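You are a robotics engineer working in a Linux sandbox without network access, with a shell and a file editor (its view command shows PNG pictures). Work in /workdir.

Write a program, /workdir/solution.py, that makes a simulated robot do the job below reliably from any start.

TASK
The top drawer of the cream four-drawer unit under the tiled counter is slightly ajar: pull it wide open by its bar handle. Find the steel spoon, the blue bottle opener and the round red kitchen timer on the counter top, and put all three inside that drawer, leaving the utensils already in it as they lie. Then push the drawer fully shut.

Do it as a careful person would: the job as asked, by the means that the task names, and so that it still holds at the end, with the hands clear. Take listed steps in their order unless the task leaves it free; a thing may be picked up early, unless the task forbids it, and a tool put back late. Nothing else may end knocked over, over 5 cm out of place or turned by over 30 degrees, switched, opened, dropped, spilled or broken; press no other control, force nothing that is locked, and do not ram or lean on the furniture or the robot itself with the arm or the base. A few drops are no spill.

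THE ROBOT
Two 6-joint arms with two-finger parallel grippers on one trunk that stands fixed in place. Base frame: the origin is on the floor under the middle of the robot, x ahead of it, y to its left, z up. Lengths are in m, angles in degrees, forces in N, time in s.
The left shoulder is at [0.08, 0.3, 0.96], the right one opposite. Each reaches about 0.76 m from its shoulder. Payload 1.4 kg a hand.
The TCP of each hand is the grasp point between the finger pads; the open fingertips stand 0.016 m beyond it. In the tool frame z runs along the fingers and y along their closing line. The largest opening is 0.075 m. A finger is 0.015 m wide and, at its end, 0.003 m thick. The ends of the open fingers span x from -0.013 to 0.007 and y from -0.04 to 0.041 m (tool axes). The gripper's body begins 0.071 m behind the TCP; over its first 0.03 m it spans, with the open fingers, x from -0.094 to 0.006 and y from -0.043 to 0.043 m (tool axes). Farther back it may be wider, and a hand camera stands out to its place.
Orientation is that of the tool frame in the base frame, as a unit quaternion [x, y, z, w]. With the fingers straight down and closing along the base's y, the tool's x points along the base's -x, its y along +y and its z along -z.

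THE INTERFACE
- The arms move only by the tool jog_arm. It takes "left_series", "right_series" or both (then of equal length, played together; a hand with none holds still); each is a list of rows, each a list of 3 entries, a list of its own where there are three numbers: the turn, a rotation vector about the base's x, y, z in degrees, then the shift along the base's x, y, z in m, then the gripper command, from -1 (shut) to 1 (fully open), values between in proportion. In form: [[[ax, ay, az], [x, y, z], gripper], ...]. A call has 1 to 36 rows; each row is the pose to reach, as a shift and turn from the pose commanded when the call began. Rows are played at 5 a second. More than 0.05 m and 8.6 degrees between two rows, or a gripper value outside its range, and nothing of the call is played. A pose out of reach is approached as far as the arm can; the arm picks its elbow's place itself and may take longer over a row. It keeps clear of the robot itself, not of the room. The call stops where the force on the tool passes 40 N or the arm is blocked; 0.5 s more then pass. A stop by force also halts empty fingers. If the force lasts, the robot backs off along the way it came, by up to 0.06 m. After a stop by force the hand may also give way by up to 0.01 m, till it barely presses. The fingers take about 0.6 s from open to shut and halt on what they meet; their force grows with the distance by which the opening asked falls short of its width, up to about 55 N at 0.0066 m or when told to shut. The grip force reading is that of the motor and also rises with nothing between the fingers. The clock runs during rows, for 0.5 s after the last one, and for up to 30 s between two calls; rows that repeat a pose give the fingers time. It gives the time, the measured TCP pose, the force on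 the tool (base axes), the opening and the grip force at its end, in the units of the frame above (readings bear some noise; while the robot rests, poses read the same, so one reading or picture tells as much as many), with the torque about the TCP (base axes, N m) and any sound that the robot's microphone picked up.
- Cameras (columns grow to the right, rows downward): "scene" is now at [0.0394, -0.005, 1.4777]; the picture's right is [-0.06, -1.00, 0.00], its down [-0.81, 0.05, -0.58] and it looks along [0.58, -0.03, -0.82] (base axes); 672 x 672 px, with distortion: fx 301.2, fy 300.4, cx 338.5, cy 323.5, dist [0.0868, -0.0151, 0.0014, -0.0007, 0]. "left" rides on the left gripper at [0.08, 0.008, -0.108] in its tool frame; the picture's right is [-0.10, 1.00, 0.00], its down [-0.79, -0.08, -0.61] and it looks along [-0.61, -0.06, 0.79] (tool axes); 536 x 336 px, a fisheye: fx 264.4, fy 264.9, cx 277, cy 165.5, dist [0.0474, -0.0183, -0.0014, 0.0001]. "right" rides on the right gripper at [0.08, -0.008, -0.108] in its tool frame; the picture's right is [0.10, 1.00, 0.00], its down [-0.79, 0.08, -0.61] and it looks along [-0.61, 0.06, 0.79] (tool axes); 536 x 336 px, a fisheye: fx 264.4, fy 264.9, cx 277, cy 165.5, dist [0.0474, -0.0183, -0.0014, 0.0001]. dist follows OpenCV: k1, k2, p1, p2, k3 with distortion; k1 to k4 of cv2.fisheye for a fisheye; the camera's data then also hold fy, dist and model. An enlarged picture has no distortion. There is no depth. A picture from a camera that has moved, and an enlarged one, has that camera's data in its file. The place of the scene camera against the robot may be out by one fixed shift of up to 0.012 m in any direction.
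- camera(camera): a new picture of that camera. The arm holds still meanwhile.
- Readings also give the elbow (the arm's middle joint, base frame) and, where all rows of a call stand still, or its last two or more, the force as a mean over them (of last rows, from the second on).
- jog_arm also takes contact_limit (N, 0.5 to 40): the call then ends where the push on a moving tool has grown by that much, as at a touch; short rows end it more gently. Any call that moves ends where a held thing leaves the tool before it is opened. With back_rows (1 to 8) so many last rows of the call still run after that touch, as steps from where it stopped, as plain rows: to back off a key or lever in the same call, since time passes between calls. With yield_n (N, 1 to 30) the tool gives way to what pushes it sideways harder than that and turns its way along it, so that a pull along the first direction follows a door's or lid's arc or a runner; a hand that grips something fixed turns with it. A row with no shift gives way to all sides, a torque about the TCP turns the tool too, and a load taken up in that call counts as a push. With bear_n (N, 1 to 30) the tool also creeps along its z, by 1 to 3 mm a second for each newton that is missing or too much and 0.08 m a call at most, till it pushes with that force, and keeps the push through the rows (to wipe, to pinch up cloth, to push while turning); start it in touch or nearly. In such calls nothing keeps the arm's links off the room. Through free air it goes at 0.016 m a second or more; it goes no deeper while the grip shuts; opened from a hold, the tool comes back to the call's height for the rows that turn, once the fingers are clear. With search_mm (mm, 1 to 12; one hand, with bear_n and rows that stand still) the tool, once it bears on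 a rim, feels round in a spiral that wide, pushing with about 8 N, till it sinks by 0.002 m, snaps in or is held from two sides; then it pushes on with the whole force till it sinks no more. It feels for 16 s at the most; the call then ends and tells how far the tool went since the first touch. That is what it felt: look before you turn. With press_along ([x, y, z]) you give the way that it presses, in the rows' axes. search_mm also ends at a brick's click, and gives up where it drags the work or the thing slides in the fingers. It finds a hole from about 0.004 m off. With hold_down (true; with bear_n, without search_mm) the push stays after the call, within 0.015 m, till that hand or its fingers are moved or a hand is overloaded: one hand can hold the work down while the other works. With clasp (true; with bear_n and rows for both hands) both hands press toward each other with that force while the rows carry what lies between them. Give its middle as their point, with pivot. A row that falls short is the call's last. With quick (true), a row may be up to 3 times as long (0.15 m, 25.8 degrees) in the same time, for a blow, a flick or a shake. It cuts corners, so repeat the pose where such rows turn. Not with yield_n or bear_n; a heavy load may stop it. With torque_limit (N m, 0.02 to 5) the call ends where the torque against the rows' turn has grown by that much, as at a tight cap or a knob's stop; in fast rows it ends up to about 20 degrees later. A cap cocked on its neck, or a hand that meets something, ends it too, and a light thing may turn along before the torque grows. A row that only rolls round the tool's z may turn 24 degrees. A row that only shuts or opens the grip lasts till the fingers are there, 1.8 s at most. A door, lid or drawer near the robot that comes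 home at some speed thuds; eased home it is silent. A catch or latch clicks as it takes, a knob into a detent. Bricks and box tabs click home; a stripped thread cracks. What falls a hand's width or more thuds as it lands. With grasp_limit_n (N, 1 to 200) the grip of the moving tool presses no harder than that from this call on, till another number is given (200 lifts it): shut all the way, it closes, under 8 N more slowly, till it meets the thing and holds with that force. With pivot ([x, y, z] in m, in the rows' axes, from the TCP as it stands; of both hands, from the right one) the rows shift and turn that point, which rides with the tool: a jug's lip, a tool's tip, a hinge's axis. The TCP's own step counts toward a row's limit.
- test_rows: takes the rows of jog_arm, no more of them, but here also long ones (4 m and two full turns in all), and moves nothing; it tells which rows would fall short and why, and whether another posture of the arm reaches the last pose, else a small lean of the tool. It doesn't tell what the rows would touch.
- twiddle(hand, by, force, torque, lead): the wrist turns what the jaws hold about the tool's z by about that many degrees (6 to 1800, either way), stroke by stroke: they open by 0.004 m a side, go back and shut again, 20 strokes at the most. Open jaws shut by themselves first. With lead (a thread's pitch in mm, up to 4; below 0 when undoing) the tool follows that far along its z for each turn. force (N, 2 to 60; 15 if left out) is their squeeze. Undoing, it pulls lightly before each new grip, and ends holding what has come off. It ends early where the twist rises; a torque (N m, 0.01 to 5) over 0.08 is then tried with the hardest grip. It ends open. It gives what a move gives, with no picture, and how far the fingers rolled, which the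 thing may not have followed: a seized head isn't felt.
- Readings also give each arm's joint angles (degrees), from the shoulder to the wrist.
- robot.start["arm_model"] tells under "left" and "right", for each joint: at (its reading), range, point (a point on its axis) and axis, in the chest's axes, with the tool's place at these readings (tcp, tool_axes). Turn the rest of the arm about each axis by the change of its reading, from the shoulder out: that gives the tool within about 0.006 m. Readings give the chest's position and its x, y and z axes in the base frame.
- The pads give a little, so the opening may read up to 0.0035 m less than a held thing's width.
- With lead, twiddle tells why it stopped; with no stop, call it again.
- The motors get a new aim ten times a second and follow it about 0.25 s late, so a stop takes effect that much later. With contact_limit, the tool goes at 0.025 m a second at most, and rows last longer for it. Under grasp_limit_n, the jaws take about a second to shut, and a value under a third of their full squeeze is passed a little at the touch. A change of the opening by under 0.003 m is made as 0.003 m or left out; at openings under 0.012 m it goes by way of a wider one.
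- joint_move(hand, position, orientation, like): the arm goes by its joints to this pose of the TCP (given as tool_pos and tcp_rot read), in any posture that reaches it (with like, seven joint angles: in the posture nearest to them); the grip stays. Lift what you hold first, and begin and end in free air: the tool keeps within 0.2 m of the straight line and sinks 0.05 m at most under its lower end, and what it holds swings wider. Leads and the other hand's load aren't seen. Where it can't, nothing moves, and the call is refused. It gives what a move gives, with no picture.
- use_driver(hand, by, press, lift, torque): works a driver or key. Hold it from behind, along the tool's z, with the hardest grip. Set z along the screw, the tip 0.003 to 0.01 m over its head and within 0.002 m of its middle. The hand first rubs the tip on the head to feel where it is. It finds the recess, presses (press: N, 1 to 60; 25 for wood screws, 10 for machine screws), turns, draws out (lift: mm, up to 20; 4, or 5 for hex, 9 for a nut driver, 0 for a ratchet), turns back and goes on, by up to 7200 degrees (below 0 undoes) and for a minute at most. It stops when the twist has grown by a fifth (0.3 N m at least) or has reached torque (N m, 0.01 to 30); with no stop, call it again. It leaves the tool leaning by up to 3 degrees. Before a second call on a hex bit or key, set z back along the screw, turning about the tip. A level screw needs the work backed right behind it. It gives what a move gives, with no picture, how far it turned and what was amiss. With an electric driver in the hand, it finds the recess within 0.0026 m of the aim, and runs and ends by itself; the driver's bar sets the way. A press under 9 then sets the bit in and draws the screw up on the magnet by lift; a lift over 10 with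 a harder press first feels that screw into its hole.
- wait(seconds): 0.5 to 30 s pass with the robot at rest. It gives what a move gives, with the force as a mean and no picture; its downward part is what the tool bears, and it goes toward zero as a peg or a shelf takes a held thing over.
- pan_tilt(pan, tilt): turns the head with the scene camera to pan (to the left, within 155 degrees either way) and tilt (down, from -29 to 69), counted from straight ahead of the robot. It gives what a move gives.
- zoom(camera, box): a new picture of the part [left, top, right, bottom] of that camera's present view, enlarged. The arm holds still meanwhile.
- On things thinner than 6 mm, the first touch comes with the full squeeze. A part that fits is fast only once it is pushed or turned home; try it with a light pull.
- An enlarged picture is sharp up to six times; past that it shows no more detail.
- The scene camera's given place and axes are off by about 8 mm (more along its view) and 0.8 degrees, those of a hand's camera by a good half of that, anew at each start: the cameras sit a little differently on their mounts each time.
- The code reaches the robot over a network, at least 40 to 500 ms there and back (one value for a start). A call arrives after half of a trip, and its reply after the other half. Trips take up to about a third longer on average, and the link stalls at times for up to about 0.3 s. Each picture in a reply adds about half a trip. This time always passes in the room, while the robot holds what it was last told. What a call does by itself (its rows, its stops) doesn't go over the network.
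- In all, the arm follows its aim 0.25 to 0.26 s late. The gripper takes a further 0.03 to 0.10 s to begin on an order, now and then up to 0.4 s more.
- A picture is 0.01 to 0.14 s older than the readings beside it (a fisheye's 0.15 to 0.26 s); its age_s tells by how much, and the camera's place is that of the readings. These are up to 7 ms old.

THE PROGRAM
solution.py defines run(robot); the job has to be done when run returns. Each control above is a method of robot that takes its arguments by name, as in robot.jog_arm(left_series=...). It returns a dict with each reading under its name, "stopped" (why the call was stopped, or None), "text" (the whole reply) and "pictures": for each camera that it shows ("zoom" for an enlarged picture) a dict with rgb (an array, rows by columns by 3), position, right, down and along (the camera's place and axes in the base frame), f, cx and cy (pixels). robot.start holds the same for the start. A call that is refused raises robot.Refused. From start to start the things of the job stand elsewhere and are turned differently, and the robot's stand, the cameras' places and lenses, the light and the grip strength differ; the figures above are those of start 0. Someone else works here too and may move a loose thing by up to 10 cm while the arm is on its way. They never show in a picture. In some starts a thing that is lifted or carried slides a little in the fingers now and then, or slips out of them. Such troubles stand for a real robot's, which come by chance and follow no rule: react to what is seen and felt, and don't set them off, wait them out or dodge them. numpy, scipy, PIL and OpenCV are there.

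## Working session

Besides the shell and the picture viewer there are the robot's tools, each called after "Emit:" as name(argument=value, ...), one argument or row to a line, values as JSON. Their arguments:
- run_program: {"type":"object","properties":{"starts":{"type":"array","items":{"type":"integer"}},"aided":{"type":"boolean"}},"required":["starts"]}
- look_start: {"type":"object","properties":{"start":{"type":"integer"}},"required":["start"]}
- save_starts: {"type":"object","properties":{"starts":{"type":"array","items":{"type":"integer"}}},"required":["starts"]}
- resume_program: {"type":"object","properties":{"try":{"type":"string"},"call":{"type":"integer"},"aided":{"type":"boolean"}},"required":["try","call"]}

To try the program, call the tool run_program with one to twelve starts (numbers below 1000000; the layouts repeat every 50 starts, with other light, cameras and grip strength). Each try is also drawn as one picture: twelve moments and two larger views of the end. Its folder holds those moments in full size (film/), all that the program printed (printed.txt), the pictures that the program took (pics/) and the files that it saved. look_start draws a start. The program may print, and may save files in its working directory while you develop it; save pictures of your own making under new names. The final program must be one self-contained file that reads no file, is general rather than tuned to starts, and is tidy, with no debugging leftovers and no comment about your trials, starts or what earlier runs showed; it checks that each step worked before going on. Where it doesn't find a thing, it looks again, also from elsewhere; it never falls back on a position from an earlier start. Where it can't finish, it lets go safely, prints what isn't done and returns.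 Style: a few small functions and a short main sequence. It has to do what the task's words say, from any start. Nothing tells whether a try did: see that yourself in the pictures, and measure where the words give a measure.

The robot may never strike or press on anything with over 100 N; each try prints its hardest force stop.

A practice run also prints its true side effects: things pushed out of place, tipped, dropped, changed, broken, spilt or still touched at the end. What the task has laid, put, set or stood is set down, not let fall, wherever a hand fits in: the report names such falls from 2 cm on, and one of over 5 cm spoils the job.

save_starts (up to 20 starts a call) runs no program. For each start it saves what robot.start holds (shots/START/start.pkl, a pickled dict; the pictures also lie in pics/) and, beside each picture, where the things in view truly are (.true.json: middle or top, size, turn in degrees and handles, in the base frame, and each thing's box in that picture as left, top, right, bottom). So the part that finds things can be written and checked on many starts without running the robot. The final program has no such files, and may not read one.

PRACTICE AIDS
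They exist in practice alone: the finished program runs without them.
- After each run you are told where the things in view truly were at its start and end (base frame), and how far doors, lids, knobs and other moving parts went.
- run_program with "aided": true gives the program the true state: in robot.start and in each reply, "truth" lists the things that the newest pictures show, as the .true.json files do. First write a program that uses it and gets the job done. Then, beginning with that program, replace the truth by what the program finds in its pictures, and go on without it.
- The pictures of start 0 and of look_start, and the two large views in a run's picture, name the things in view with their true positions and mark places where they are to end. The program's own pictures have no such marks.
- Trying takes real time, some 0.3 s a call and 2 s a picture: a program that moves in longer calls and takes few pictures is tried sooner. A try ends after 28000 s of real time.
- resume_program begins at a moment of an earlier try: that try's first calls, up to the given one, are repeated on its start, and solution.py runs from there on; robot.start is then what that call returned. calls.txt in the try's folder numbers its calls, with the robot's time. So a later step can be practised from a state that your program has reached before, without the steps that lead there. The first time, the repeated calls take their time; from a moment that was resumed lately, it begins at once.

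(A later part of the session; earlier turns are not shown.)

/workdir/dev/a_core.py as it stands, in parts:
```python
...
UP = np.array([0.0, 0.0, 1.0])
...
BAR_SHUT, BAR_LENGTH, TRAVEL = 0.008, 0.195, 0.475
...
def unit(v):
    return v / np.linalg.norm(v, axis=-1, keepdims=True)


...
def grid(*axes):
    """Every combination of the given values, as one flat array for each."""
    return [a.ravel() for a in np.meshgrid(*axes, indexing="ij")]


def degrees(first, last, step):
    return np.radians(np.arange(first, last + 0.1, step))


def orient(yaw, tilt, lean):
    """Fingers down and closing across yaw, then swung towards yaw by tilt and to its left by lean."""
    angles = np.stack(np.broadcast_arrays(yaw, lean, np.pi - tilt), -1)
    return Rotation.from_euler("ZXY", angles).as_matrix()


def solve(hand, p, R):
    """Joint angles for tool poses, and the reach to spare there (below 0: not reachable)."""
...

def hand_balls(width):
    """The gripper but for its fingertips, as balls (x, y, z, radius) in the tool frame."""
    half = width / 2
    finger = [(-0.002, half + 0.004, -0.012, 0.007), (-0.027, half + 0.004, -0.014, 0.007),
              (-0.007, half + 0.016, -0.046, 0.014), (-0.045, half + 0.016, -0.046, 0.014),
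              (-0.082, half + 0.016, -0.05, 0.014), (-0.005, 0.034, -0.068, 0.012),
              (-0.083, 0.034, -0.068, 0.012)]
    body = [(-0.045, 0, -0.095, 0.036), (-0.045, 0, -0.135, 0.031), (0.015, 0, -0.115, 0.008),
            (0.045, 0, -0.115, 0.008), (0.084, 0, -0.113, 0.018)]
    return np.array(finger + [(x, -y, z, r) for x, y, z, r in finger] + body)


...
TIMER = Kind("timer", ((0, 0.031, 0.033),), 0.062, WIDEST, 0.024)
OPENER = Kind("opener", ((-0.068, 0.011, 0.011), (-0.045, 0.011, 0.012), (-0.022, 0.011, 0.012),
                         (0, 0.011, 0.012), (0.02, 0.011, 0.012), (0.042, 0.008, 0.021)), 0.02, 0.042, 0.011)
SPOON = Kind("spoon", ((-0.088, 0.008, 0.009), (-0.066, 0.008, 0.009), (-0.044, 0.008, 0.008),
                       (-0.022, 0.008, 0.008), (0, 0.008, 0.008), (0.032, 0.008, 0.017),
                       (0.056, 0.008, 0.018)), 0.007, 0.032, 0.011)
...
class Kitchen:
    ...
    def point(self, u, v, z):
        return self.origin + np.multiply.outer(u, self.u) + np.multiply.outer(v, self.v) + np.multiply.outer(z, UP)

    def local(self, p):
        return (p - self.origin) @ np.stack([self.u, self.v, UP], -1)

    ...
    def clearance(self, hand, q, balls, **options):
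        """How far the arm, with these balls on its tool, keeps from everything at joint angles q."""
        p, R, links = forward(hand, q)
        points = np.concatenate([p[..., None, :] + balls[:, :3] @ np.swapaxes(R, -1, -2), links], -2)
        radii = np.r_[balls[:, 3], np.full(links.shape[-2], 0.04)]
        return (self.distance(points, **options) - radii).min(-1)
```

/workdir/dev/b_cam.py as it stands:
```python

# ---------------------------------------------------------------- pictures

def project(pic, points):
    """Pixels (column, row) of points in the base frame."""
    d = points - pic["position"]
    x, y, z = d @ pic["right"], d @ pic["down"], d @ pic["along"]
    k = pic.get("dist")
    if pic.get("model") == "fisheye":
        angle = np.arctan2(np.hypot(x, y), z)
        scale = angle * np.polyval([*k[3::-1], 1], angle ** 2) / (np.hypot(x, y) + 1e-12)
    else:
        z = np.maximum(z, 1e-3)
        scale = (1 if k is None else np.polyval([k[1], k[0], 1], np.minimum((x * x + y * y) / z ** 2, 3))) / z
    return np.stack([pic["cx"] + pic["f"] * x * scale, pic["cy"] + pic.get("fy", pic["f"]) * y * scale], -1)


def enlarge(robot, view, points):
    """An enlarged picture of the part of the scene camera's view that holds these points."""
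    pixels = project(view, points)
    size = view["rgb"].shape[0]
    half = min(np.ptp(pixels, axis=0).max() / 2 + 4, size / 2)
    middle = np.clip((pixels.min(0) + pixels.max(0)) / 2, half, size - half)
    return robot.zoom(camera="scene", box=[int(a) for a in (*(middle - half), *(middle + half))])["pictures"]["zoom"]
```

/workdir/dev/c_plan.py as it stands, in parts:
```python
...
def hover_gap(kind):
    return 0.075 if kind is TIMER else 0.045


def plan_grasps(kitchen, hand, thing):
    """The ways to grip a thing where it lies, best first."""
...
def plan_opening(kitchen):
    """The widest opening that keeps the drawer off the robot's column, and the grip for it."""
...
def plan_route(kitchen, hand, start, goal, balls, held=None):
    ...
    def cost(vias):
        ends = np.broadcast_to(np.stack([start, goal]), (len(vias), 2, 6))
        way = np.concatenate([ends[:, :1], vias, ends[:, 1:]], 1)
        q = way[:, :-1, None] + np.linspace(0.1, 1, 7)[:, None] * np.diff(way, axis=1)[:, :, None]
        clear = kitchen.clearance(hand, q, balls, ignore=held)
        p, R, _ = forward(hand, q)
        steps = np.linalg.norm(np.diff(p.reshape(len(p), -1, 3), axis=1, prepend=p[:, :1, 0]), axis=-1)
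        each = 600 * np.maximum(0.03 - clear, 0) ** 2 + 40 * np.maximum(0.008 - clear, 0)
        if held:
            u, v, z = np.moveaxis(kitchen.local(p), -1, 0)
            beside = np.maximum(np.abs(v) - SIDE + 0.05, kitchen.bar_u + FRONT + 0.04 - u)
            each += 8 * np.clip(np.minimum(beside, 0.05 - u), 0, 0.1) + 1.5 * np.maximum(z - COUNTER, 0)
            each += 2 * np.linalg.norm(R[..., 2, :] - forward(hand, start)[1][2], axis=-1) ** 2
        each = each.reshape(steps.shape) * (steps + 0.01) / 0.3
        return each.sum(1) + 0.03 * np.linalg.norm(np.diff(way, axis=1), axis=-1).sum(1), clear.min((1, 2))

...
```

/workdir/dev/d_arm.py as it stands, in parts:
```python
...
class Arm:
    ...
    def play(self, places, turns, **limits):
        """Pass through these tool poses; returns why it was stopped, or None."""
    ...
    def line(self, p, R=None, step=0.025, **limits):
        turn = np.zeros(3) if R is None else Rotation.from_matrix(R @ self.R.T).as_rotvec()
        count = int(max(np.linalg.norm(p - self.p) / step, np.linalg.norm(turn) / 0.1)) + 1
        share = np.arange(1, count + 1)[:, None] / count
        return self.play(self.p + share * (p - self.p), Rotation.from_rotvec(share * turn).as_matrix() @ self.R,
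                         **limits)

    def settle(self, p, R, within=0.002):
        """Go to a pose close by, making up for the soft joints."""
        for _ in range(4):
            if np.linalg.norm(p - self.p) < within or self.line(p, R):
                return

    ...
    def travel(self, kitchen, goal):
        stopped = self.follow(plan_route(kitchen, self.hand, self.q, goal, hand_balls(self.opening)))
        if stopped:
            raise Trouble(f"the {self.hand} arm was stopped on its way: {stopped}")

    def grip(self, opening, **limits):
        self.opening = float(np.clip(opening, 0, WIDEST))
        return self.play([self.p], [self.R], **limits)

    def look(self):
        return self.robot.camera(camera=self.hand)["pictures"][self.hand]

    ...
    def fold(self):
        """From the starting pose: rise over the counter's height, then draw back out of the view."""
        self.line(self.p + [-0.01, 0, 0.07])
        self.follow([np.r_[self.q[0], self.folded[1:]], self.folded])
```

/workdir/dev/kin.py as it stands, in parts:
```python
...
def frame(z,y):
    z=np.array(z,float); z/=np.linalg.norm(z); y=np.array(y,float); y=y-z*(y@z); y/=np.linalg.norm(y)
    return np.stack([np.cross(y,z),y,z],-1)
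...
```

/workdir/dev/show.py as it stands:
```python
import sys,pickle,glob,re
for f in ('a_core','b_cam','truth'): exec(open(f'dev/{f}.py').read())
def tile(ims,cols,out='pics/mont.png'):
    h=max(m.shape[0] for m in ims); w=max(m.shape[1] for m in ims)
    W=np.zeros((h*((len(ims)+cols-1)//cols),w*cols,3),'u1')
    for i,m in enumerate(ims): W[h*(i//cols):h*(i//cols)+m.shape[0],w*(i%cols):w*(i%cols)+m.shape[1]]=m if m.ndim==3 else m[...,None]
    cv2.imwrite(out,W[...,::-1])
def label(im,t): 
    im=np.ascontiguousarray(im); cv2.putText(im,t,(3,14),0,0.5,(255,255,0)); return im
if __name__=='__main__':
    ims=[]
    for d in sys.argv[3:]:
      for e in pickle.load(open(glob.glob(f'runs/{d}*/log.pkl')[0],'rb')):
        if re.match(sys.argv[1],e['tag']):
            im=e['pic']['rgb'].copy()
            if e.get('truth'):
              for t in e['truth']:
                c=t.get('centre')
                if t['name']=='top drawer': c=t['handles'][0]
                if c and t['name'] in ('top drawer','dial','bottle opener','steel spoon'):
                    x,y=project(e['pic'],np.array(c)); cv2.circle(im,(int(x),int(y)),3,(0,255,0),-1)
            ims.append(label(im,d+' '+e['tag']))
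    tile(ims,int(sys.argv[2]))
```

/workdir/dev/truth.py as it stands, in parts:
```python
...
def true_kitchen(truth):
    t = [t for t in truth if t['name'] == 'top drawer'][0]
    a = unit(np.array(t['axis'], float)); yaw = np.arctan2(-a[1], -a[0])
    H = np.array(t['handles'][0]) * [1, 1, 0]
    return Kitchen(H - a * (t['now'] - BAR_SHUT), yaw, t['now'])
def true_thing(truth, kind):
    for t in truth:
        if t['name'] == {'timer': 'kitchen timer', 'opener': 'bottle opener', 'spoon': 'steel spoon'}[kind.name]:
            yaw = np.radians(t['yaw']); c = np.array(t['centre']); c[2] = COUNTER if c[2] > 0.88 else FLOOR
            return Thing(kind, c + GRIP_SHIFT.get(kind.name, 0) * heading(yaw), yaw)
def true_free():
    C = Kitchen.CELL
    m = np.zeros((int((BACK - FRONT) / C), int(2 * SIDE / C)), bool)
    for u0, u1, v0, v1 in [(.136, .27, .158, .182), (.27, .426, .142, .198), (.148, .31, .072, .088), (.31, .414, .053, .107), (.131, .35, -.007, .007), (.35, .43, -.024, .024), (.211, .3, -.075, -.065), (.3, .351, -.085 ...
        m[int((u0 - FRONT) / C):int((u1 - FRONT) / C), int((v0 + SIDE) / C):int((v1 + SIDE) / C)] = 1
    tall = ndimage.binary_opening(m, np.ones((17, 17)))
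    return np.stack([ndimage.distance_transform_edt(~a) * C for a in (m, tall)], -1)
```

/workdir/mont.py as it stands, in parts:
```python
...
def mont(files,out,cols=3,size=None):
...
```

View /workdir/pics/mont.png

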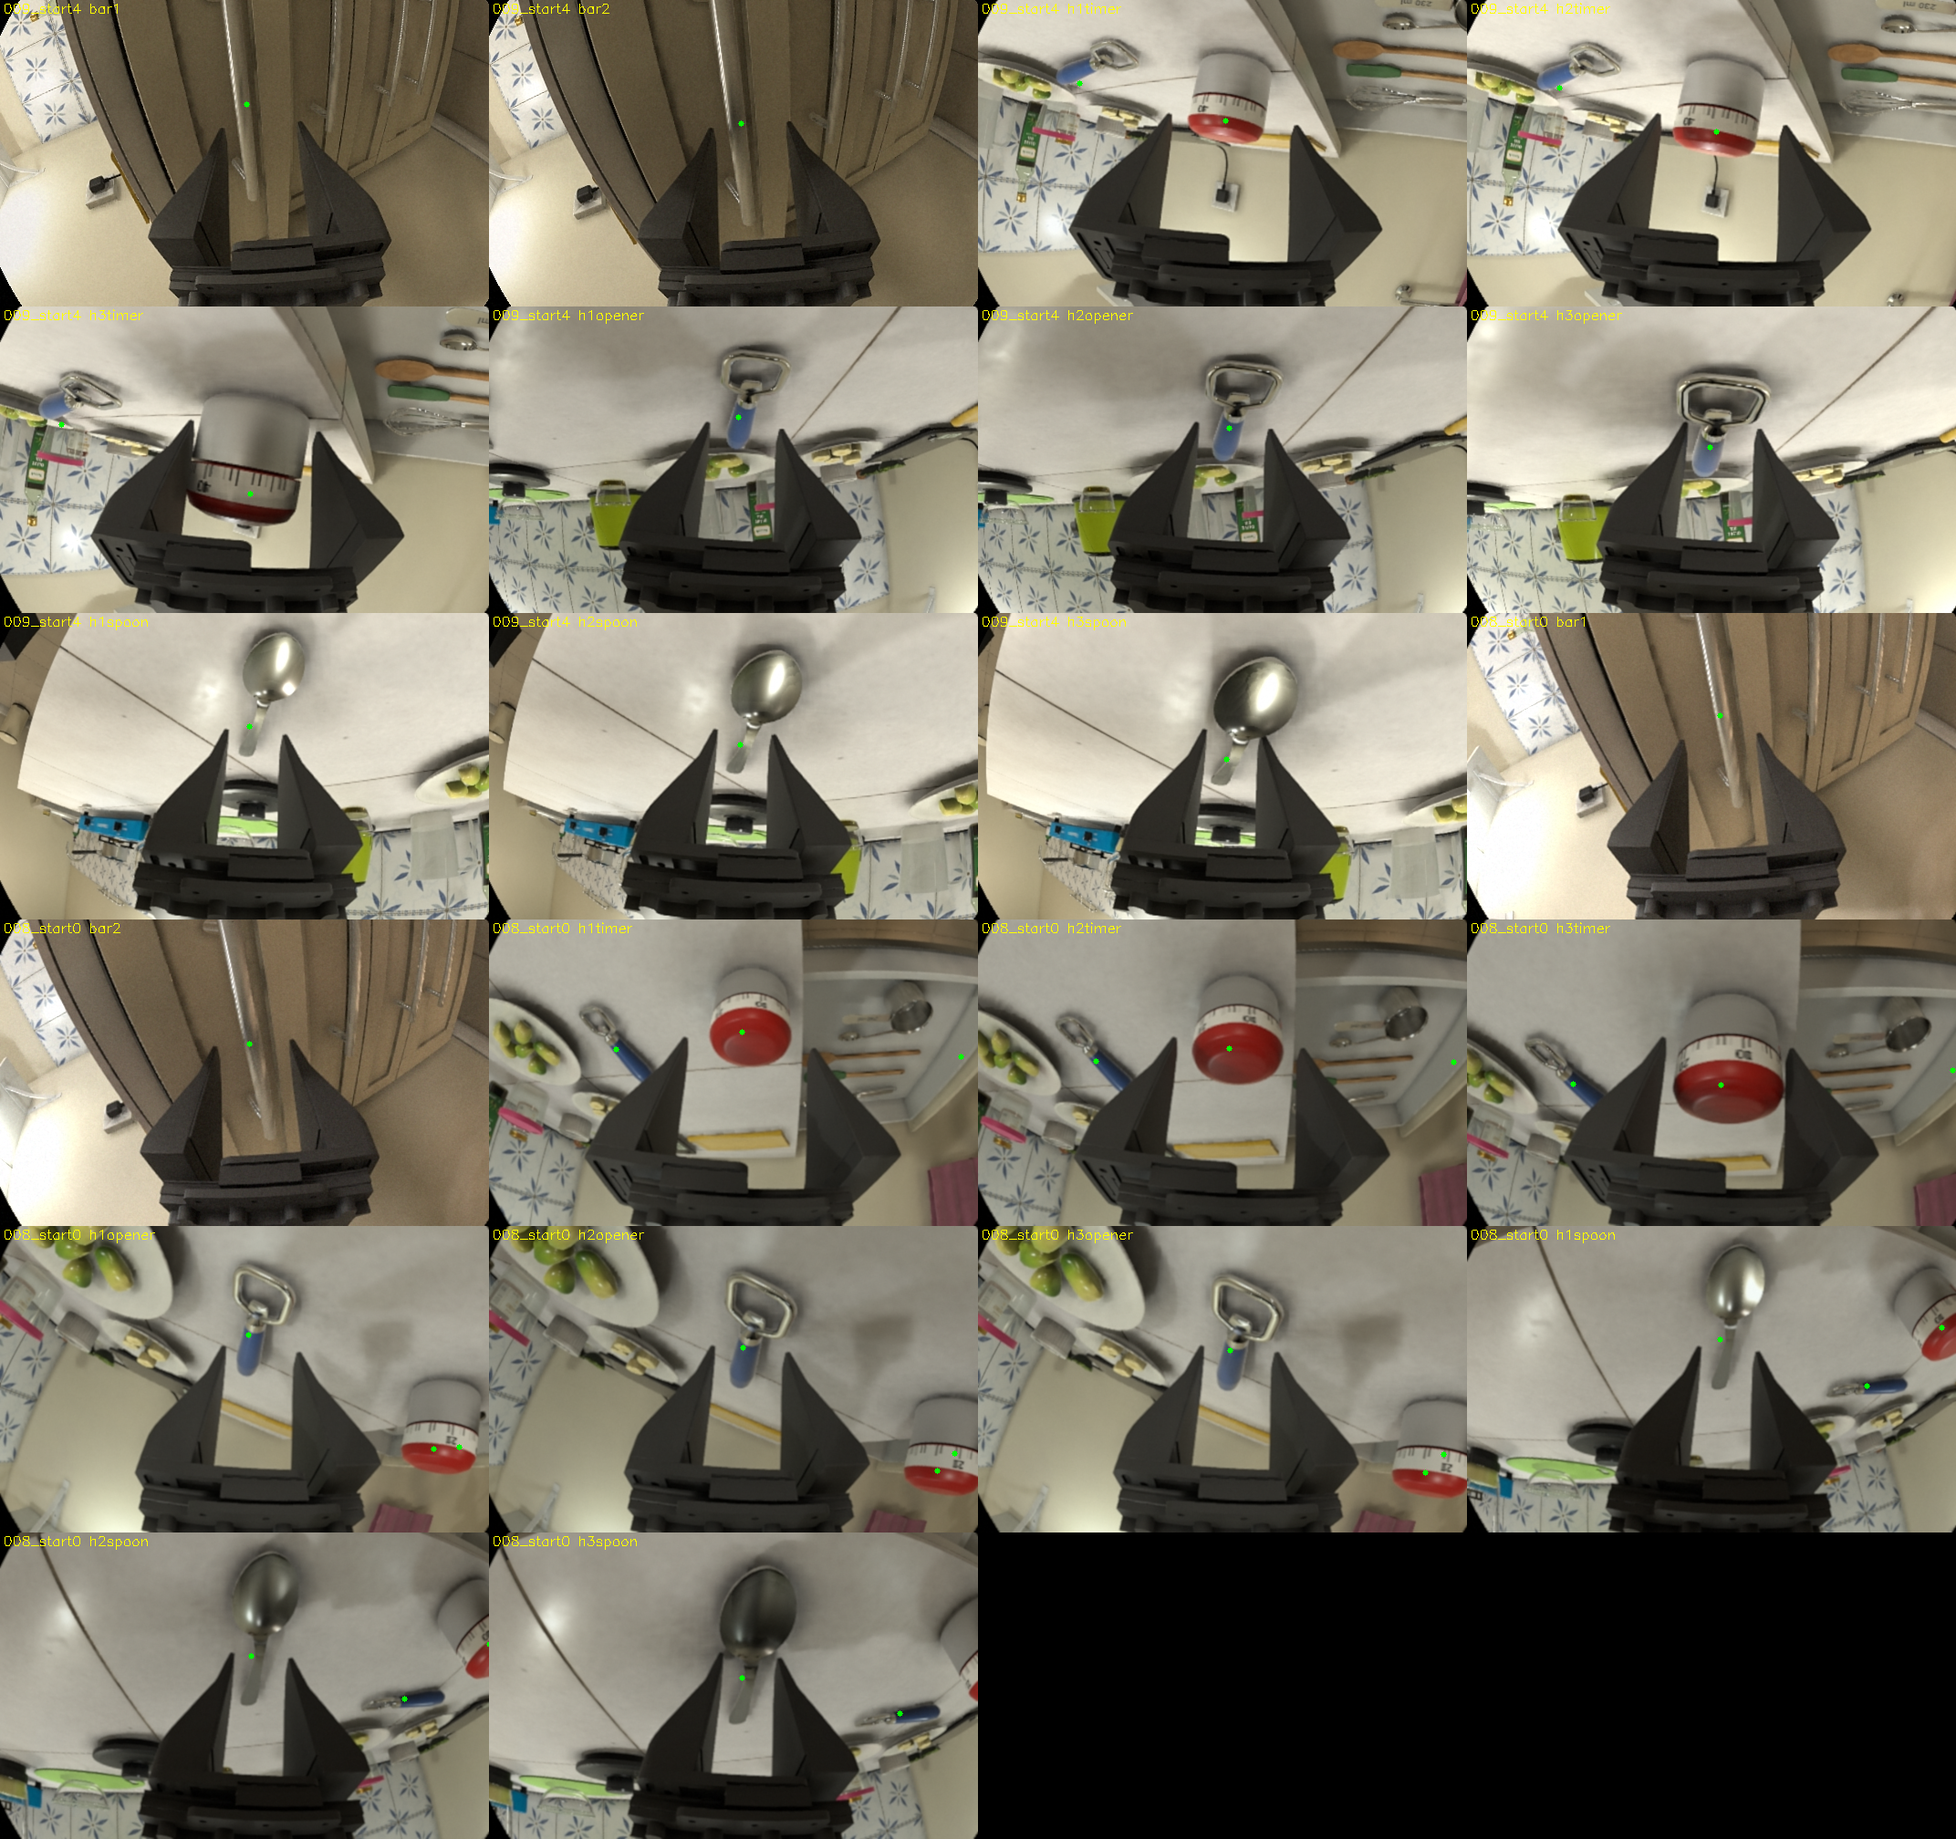

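```bash
cd /workdir; cat > dev/exp5.py <<'EOF'
import pickle
LOG=[]
def log(tag,pic,**kw):
    LOG.append(dict(tag=tag,pic=pic,truth=LAST[0],**kw))
LAST=[None]
class Spy:
    def __init__(s,robot): s._r=robot; s.start=robot.start; s.Refused=robot.Refused
    def __getattr__(s,n):
        f=getattr(s._r,n)
        def g(**kw):
            r=f(**kw)
            if r.get('truth'): LAST[0]=r['truth']
            return r
        return g
def plan_show(k,hand,eye,target):
    du,dv,dz,yaw,tilt,lean=grid([-0.12,-0.06,0,0.06],[-0.12,-0.06,0,0.06],[0,0.04,0.08],degrees(-120,120,20),degrees(-30,45,15),degrees(-30,30,15))
    p=target+du[:,None]*k.u+dv[:,None]*k.v+dz[:,None]*UP; R=orient(yaw,tilt,lean)
    ray=unit(p-eye); t=np.einsum('ni,nij->nj',ray,R)
    q,spare=solve(hand,p,R)
    ok=np.flatnonzero((spare>0.015)&(t[:,0]<-0.75)&(t[:,2]<0.55)&(t[:,2]>-0.2))
    cl=k.clearance(hand,q[ok],hand_balls(0.04)); ok=ok[cl>0.04]
    if not len(ok): return None
    c=np.linalg.norm(p[ok]-target,axis=1)+0.03*np.abs(lean[ok])+0.05*np.abs(t[ok,1])+0.03*np.abs(q[ok,4])+0.01*np.abs(q[ok,5])
    b=ok[c.argmin()]; print('show',(p[b]-target).round(2),np.degrees([yaw[b],tilt[b],lean[b]]).round(),t[b].round(2))
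    return q[b]
def job(robot):
    L,Rr=Arm(robot,'left'),Arm(robot,'right')
    robot.pan_tilt(pan=-8,tilt=52)
    L.fold(); Rr.fold()
    view=robot.camera(camera='scene')['pictures']['scene']; log('scene',view); T=LAST[0]
    k=true_kitchen(T)
    for kind in (TIMER,OPENER,SPOON):
        t=true_thing(T,kind)
        if t: k.things[kind]=t
    log('front',enlarge(robot,view,k.point(*grid([-0.1,0.06],[-0.32,0.34],[0.76,0.9]))))
    log('counter',enlarge(robot,view,k.point(*grid([-0.01,0.33],[-0.68,-0.05],[0.9]))))
    def show(tag,target):
        q=plan_show(k,'right',view['position'],target)
        if q is None: print('no show',tag); return
        Rr.opening=0.04; Rr.travel(k,q); Rr.play([Rr.p]*2,[Rr.R]*2)
        log(tag,enlarge(robot,view,Rr.p+np.array(grid(*[[-0.05,0.05]]*3)).T),p=Rr.p,R=Rr.R,w=Rr.width)
    show('tipA',k.point(0.06,-0.35,0.98))
    log('tipH',Rr.look(),p=Rr.p,R=Rr.R,w=Rr.width)
    show('tipB',k.point(-0.25,-0.14,0.8))
    Rr.travel(k,Rr.folded)
    widest,slide=plan_opening(k)
    p,R=slide(k.out); p,R=p[0],R[0]
    L.opening=0.045
    L.travel(k,solve('left',p-0.06*R[:,2],R)[0]); L.settle(p-0.045*R[:,2],R)
    log('bar1',L.look(),p=L.p,R=L.R,w=L.width)
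    L.line(p,R,step=0.008)
    L.grip(0); print('bar width',L.width,(L.p-p)@R)
    P,Rs=slide(np.arange(k.out+0.005,widest,0.015)); P=P+(L.p-p)
    print('pull',L.play(P,Rs),k.local(L.p)-k.local(P[-1]),L.force,L.width)
    k.out=BAR_SHUT-k.local(L.p-0.004*L.R[:,2])[0]; held=(L.p,L.R)
    L.grip(0.035); L.line(L.p-0.04*L.R[:,2]); L.travel(k,L.folded)
    log('drawer',enlarge(robot,view,k.point(*grid([k.bar_u,0.0],[-0.3,0.3],[0.754,0.85]))),out=k.out)
    k.free=true_free()
    show('tipC',k.point(k.bar_u+0.16,-0.14,0.88))
    for kind in k.things:
        th=k.things[kind]; gs=plan_grasps(k,'right',th)
        if not gs: print(kind.name,'NO PLAN'); continue
        g=gs[0]; R=g.R; p=th.at+g.offset; z=R[:,2]
        Rr.opening=kind.opening
        h=p-hover_gap(kind)*z
        Rr.travel(k,solve('right',h,R)[0]); Rr.settle(h,R)
        log('h1'+kind.name,Rr.look(),p=Rr.p,R=Rr.R,w=Rr.width,tilt=g.tilt)
        t2=true_thing(LAST[0],kind)
        if t2 is not None and np.linalg.norm(t2.at-th.at)>0.01: print('MOVED',kind.name,t2.at-th.at); k.things[kind]=t2
        Rr.line(h+0.04*UP)
def run(robot):
    try: job(Spy(robot))
    finally: pickle.dump(LOG,open('log.pkl','wb'))
EOF
cat dev/a_core.py dev/b_cam.py dev/c_plan.py dev/d_arm.py dev/truth.py dev/exp5.py > solution.py
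```

```text
(no output)
```

Emit:
run_program(
  starts=[51,52,53],
  aided=true,
)

```text
start 51: the program crashed; ended at 55 s after 31 calls; force stops 0; side effects: none; picture: runs/010_start51/film.png
truly, at the start (base frame, m): top drawer middle [0.86, -0.097, 0.772], slid to 0.05 (shut 0.0, open 0.475); bottle opener middle [0.58, -0.209, 0.912], turned -15.0 degrees; steel spoon middle [0.476, -0.378, 0.908], turned 121.0 degrees; kitchen timer middle [0.679, -0.17, 0.917], turned -135.0 degrees; dial middle [0.679, -0.17, 0.948], turned to 0.0 degrees (shut 0.0, open 355.0); hand towel middle [0.52, 0.588, 1.116], its own corners [[0.406, 0.678, 0.989], [0.609, 0.481, 0.992], [0.626, 0.504, 0.995], [0.43, 0.696, 0.999]], 7% lying open; left cupboard door middle [0.38, -0.367, 0.506], turned to 0.0 degrees (shut 0.0, open 108.0); blender lid middle [0.499, -0.64, 0.922], turned -135.0 degrees
truly, at the end (base frame, m): top drawer middle [0.589, 0.175, 0.772], slid to 0.4343 (shut 0.0, open 0.475); bottle opener middle [0.58, -0.209, 0.912], turned -15.0 degrees; top drawer inside top [0.635, 0.128, 0.754], turned -135.0 degrees; kitchen timer middle [0.679, -0.17, 0.917], turned -135.0 degrees; dial middle [0.679, -0.17, 0.948], turned to 0.0 degrees (shut 0.0, open 355.0); measuring cup middle [0.501, 0.036, 0.78], turned -45.0 degrees; teaspoon middle [0.565, 0.1, 0.761], turned -45.0 degrees; wooden spoon middle [0.614, 0.149, 0.762], turned -45.0 degrees; silicone spatula middle [0.671, 0.206, 0.76], turned -45.0 degrees; dish cloth middle [0.899, 0.029, 0.906], its own corners [[0.841, 0.139, 0.903], [0.839, 0.136, 0.91], [1.016, 0.004, 0.909], [1.018, 0.008, 0.903]], 53% lying open; piece of avocado middle [0.762, -0.39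, 0.915], turned -115.0 degrees; slice of banana middle [0.875, -0.262, 0.915], turned 18.0 degrees; piece of avocado middle [0.733, -0.428, 0.917], turned 165.0 degrees; slice of banana middle [0.882, -0.298, 0.915], turned -56.0 degrees; saucer middle [0.898, -0.276, 0.91], turned -135.0 degrees; slice of banana middle [0.91, -0.252, 0.913], turned -119.0 degrees
truly, parts that move: top drawer slides from 0 (shut) to 475 (open) mm: 50 at the start, 50 to 434.3 on the way, 434.3 at the end; dial turns from 0 (shut) to 355 (open) degrees: 0 at the start, 0 to 0 on the way, 0 at the end; left cupboard door turns from 0 (shut) to 108 (open) degrees: 0 at the start, 0 to 0 on the way, 0 at the end; second drawer slides from 0 (shut) to 475 (open) mm: 0 at the start, 0 to 0 on the way, 0 at the end; kitchen scale tare button slides from 0 (shut) to 2 (open) mm: -0 at the start, -0 to -0 on the way, -0 at the end; third drawer slides from 0 (shut) to 475 (open) mm: 0 at the start, 0 to 0 on the way, 0 at the end
show [0. 0. 0.] [-80. -30.  15.] [-0.78  0.38  0.5 ]
show [-0.08 -0.08  0.  ] [  0. -30.  30.] [-0.77 -0.39  0.5 ]
slide 0.46 [1] [0.] [ 0. 66. 60.] 0.027 0.038
bar width 0.0113 [-0.00155563 -0.00061522  0.00069697]
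pull None [ 0.00823569  0.00240416 -0.00038028] [ 3.  -4.  -0.2] 0.0113
show [-0.04 -0.13  0.04] [-20. -30.  30.] [-0.84 -0.24  0.49]
Traceback (most recent call last):
  File "solution.py", line 589, in run
    try: job(Spy(robot))
         ~~~^^^^^^^^^^^^
  File "solution.py", line 583, in job
    Rr.travel(k,solve('right',h,R)[0]); Rr.settle(h,R)
    ~~~~~~~~~^^^^^^^^^^^^^^^^^^^^^^^^^
  File "solution.py", line 482, in travel
    raise Trouble(f"the {self.hand} arm was stopped on its way: {stopped}")
<run_path>.Trouble: the right arm was stopped on its way: stopped in row 13 (right hand): the arm was blocked (hand on something outside); the commanded pose is now the measured one

start 52: the program ran to its end; ended at 67 s after 43 calls; force stops 0; side effects: none; picture: runs/010_start52/film.png
truly, at the start (base frame, m): top drawer middle [0.827, 0.19, 0.772], slid to 0.05 (shut 0.0, open 0.475); bottle opener middle [0.741, -0.109, 0.912], turned -19.0 degrees; steel spoon middle [0.712, -0.27, 0.908], turned -176.0 degrees; kitchen timer middle [0.684, 0.006, 0.917], turned -35.0 degrees; dish cloth middle [0.765, 0.306, 0.906], its own corners [[0.646, 0.343, 0.903], [0.648, 0.339, 0.91], [0.865, 0.371, 0.909], [0.864, 0.376, 0.903]], 53% lying open; hand towel middle [0.102, 0.434, 1.116], its own corners [[-0.042, 0.416, 0.989], [0.241, 0.421, 0.992], [0.237, 0.449, 0.995], [-0.038, 0.446, 0.999]], 7% lying open; dial middle [0.684, 0.006, 0.948], turned to 0.0 degrees (shut 0.0, open 355.0)
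truly, at the end (base frame, m): top drawer middle [0.497, 0.19, 0.772], slid to 0.3794 (shut 0.0, open 0.475); bottle opener middle [0.741, -0.109, 0.912], turned -19.0 degrees; top drawer inside top [0.564, 0.19, 0.754], turned -90.0 degrees; steel spoon middle [0.712, -0.27, 0.908], turned -176.0 degrees; kitchen timer middle [0.684, 0.006, 0.917], turned -35.0 degrees; hand towel middle [0.102, 0.434, 1.116], its own corners [[-0.042, 0.416, 0.989], [0.241, 0.421, 0.992], [0.237, 0.449, 0.995], [-0.038, 0.446, 0.999]], 7% lying open; dial middle [0.684, 0.006, 0.948], turned to 0.0 degrees (shut 0.0, open 355.0); piece of avocado middle [0.971, -0.134, 0.917], turned -150.0 degrees; blender lid middle [0.955, -0.45, 0.922], turned -90.0 degrees; piece of avocado middle [0.965, -0.087, 0.915], turned -70.0 degrees; side plate middle [1.0, -0.11, 0.91], turned -90.0 degrees; piece of avocado middle [1.022, -0.145, 0.917], turned 60.0 degrees; whisk middle [0.534, 0.36, 0.78], turned 0.0 degrees; piece of avocado middle [1.005, -0.105, 0.917], turned -15.0 degrees; measuring cup middle [0.534, 0.03, 0.78], turned 0.0 degrees; piece of avocado middle [1.014, -0.067, 0.919], turned 140.0 degrees
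truly, parts that move: top drawer slides from 0 (shut) to 475 (open) mm: 50 at the start, 50 to 379.4 on the way, 379.4 at the end; dial turns from 0 (shut) to 355 (open) degrees: 0 at the start, 0 to 0 on the way, 0 at the end; second drawer slides from 0 (shut) to 475 (open) mm: 0 at the start, 0 to 0 on the way, 0 at the end; kitchen scale tare button slides from 0 (shut) to 2 (open) mm: -0 at the start, -0 to -0 on the way, -0 at the end; third drawer slides from 0 (shut) to 475 (open) mm: 0 at the start, 0 to 0 on the way, 0 at the end
show [-0.12 -0.12  0.  ] [-80. -30.  30.] [-0.83  0.2   0.52]
show [ 0.   -0.06  0.  ] [-20. -30.  30.] [-0.78 -0.32  0.54]
slide 0.415 [-1] [0.] [ 0. 45. 10.] 0.035 0.01
bar width 0.0115 [-0.001       0.00128137 -0.00104566]
pull None [ 0.0179314  -0.0027     -0.00060581] [ 6.1 -0.8 -0.4] 0.0112
show [0. 0. 0.] [-20. -30.  30.] [-0.83 -0.2   0.52]

start 53: the program ran to its end; ended at 87 s after 45 calls; force stops 0; side effects: none; picture: runs/010_start53/film.png
truly, at the start (base frame, m): top drawer middle [0.896, -0.132, 0.772], slid to 0.05 (shut 0.0, open 0.475); bottle opener middle [0.607, -0.235, 0.912], turned -74.0 degrees; steel spoon middle [0.581, -0.433, 0.908], turned 60.0 degrees; kitchen timer middle [0.698, -0.327, 0.917], turned -47.0 degrees; hand towel middle [0.556, 0.553, 1.116], its own corners [[0.441, 0.642, 0.989], [0.645, 0.446, 0.992], [0.662, 0.468, 0.995], [0.465, 0.661, 0.999]], 7% lying open; dial middle [0.698, -0.327, 0.948], turned to 0.0 degrees (shut 0.0, open 355.0); left cupboard door middle [0.416, -0.403, 0.506], turned to 0.0 degrees (shut 0.0, open 108.0); blender lid middle [0.534, -0.675, 0.922], turned -135.0 degrees
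truly, at the end (base frame, m): top drawer middle [0.622, 0.141, 0.772], slid to 0.4369 (shut 0.0, open 0.475); bottle opener middle [0.616, -0.242, 0.912], turned -72.0 degrees; top drawer inside top [0.669, 0.095, 0.754], turned -135.0 degrees; steel spoon middle [0.581, -0.433, 0.908], turned 60.0 degrees; kitchen timer middle [0.698, -0.327, 0.917], turned -47.0 degrees; dial middle [0.698, -0.327, 0.948], turned to 0.0 degrees (shut 0.0, open 355.0); piece of avocado middle [0.768, -0.463, 0.917], turned 165.0 degrees; piece of avocado middle [0.797, -0.426, 0.915], turned -115.0 degrees; piece of avocado middle [0.797, -0.506, 0.917], turned 15.0 degrees; side plate middle [0.806, -0.467, 0.91], turned -135.0 degrees; piece of avocado middle [0.813, -0.466, 0.917], turned -60.0 degrees; blender lid middle [0.534, -0.675, 0.922], turned -135.0 degrees; piece of avocado middle [0.835, -0.502, 0.917], turned -125.0 degrees; piece of avocado middle [0.847, -0.446, 0.919], turned 95.0 degrees; small glass cup middle [0.738, -0.705, 0.925], turned -135.0 degrees; slice of banana middle [0.918, -0.333, 0.915], turned -56.0 degrees
truly, parts that move: top drawer slides from 0 (shut) to 475 (open) mm: 50 at the start, 50 to 436.9 on the way, 436.9 at the end; dial turns from 0 (shut) to 355 (open) degrees: 0 at the start, 0 to 0 on the way, 0 at the end; left cupboard door turns from 0 (shut) to 108 (open) degrees: 0 at the start, 0 to 0 on the way, 0 at the end; second drawer slides from 0 (shut) to 475 (open) mm: 0 at the start, 0 to 0 on the way, 0 at the end; kitchen scale tare button slides from 0 (shut) to 2 (open) mm: -0 at the start, -0 to -0 on the way, -0 at the end; third drawer slides from 0 (shut) to 475 (open) mm: 0 at the start, 0 to 0 on the way, 0 at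 the end
show [0. 0. 0.] [-80. -30.  30.] [-0.83  0.18  0.52]
show [-0.08 -0.08  0.  ] [-20. -30.  30.] [-0.79 -0.29  0.53]
slide 0.46 [1] [0.] [20. 66. 60.] 0.021 0.039
bar width 0.0123 [-0.00193643 -0.00286508 -0.00022355]
pull None [ 0.00377099  0.00502046 -0.00379956] [ 6.4 -1.4 -0.6] 0.0126
show [-0.08 -0.08  0.04] [-20. -30.  30.] [-0.83 -0.24  0.51]
MOVED opener [ 0.00926704 -0.00691836  0.        ]
```

```bash
cd /workdir; python3 dev/show.py 'tip[ABC]' 3 010_start51 010_start52 010_start53; python3 -c "
import cv2;im=cv2.imread('pics/mont.png');cv2.imwrite('pics/mont.png',cv2.resize(im,None,fx=0.6,fy=0.6,interpolation=cv2.INTER_AREA))"; tail -5 runs/010_start51/calls.txt | cut -c1-300; ls runs/010_start51/film
```

```text
27 45.2 s zoom
28 49.7 s jog_arm
29 50.7 s jog_arm
30 50.8 s zoom
31 55.1 s jog_arm
00_0s.png
01_5s.png
02_9s.png
03_15s.png
04_20s.png
05_25s.png
06_25s.png
07_31s.png
08_40s.png
09_50s.png
10_55s.png
11_55s.png
```

View /workdir/pics/mont.png

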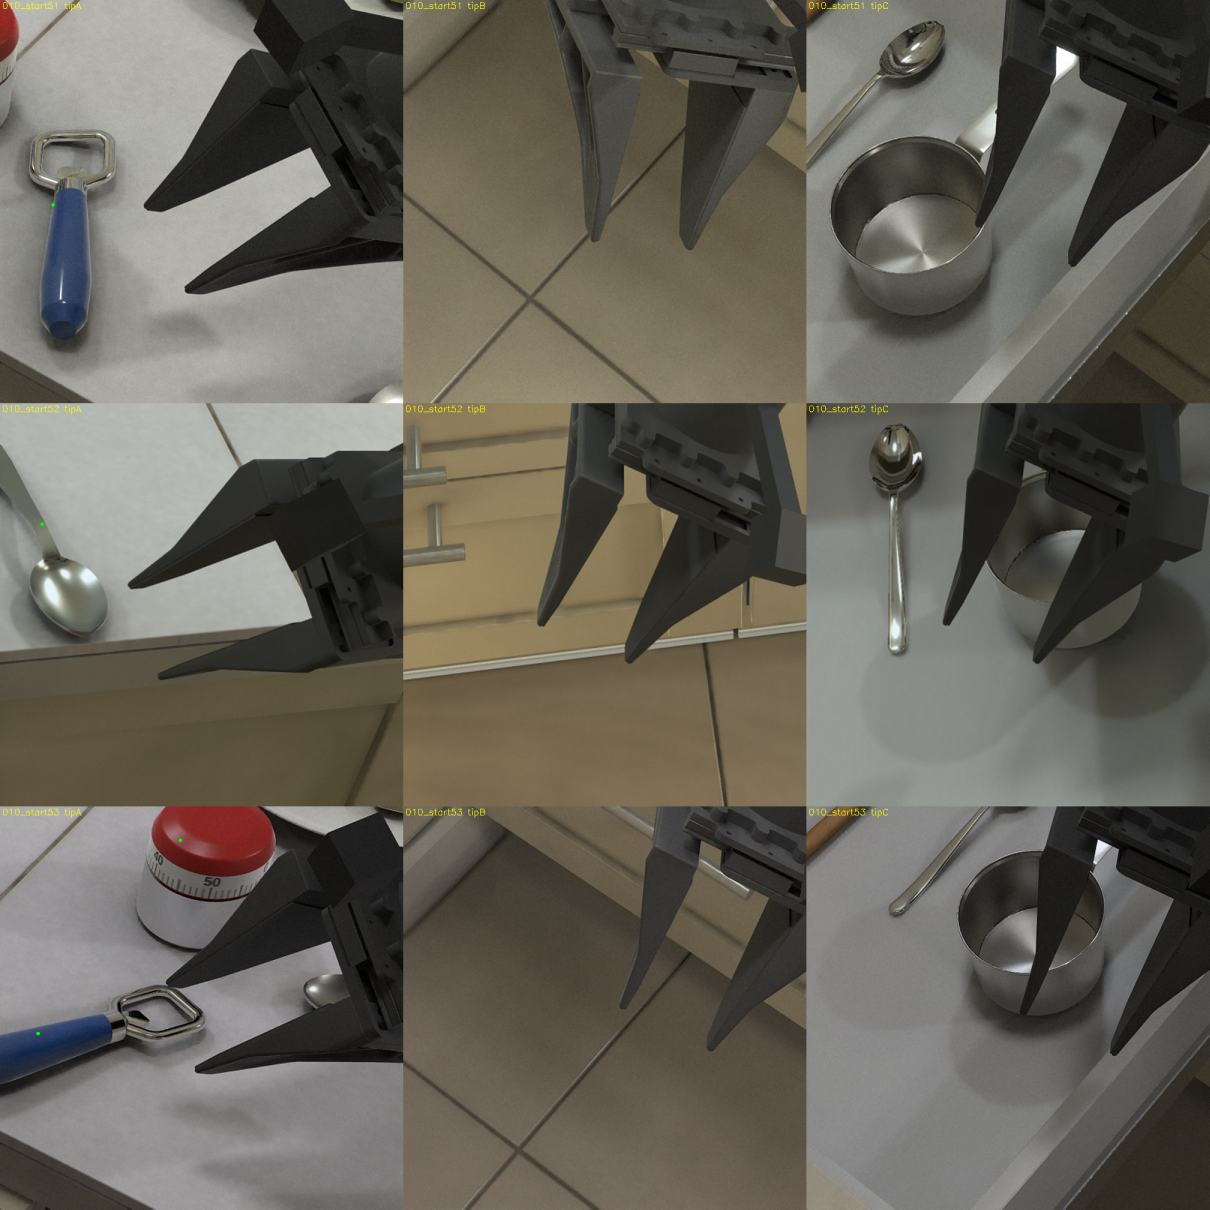

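View /workdir/runs/010_start51/film.png

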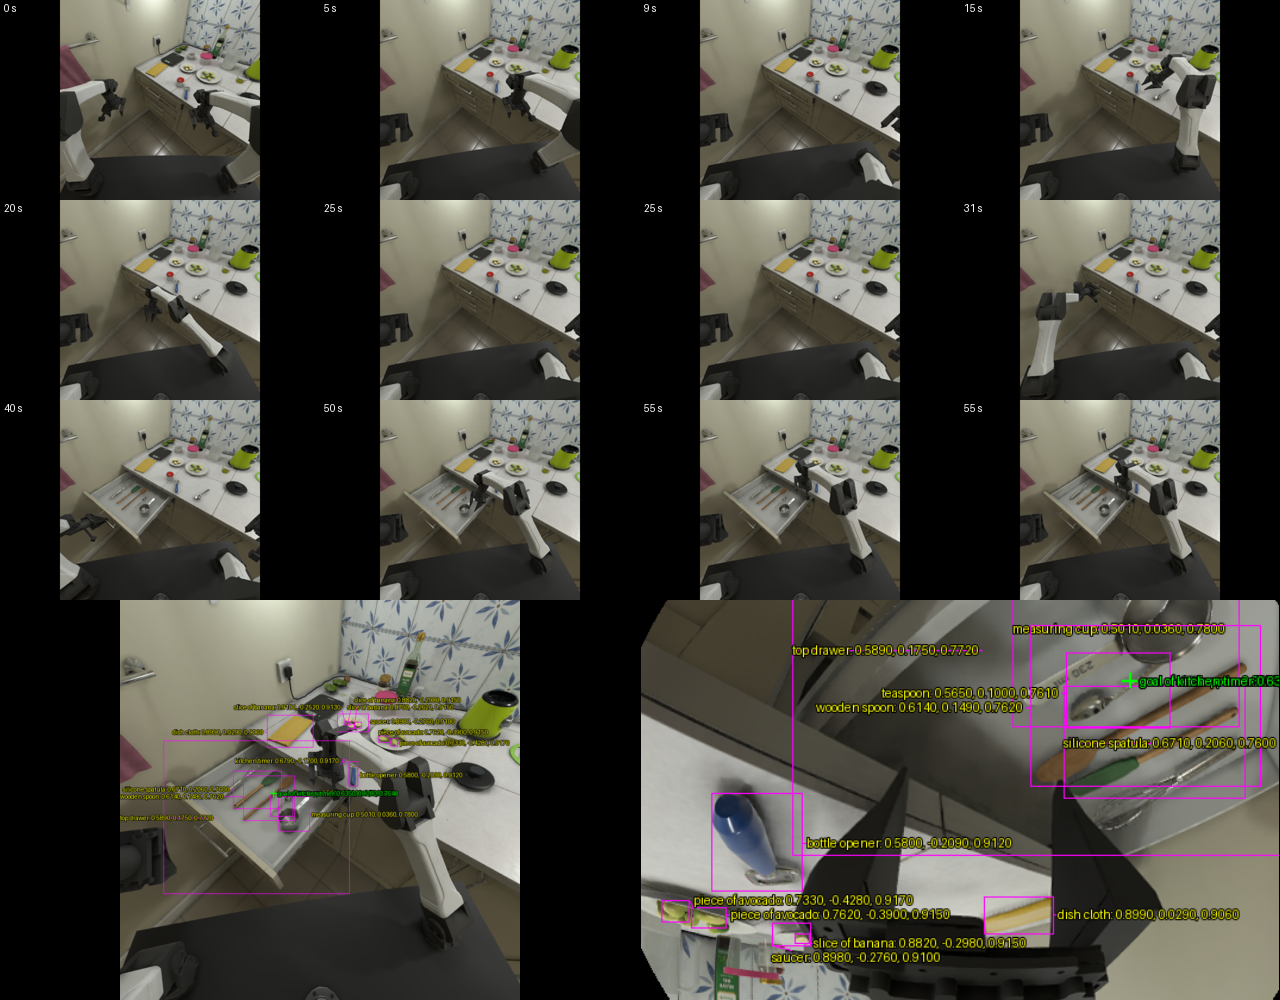

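```bash
cd /workdir; python3 - <<'EOF'
import re
s=open('dev/a_core.py').read()
s=s.replace('''def hand_balls(width):
    """The gripper but for its fingertips, as balls (x, y, z, radius) in the tool frame."""
    half = width / 2
    finger = [''','''def hand_balls(width, tips=False):
    """The gripper, with or without its fingertips, as balls (x, y, z, radius) in the tool frame."""
    half = width / 2
    finger = [(-0.002, half + 0.002, 0.009, 0.008)] * tips + [
              ''')
open('dev/a_core.py','w').write(s)
s=open('dev/d_arm.py').read()
s=s.replace("hand_balls(self.opening)))","hand_balls(self.opening, True)))")
open('dev/d_arm.py','w').write(s)
s=open('dev/c_plan.py').read()
s=s.replace("np.linspace(0.1, 1, 7)","np.linspace(0.05, 1, 12)")
open('dev/c_plan.py','w').write(s)
s=open('dev/exp5.py').read()
s=s.replace("    show('tipB',k.point(-0.25,-0.14,0.8))\n","")
open('dev/exp5.py','w').write(s)
EOF
cat dev/a_core.py dev/b_cam.py dev/c_plan.py dev/d_arm.py dev/truth.py dev/exp5.py > solution.py; df -h /workdir | tail -1; du -sh runs/010_start52
```

```text
/dev/vda        252G  1.7G   80G   3% /
22M	runs/010_start52
```

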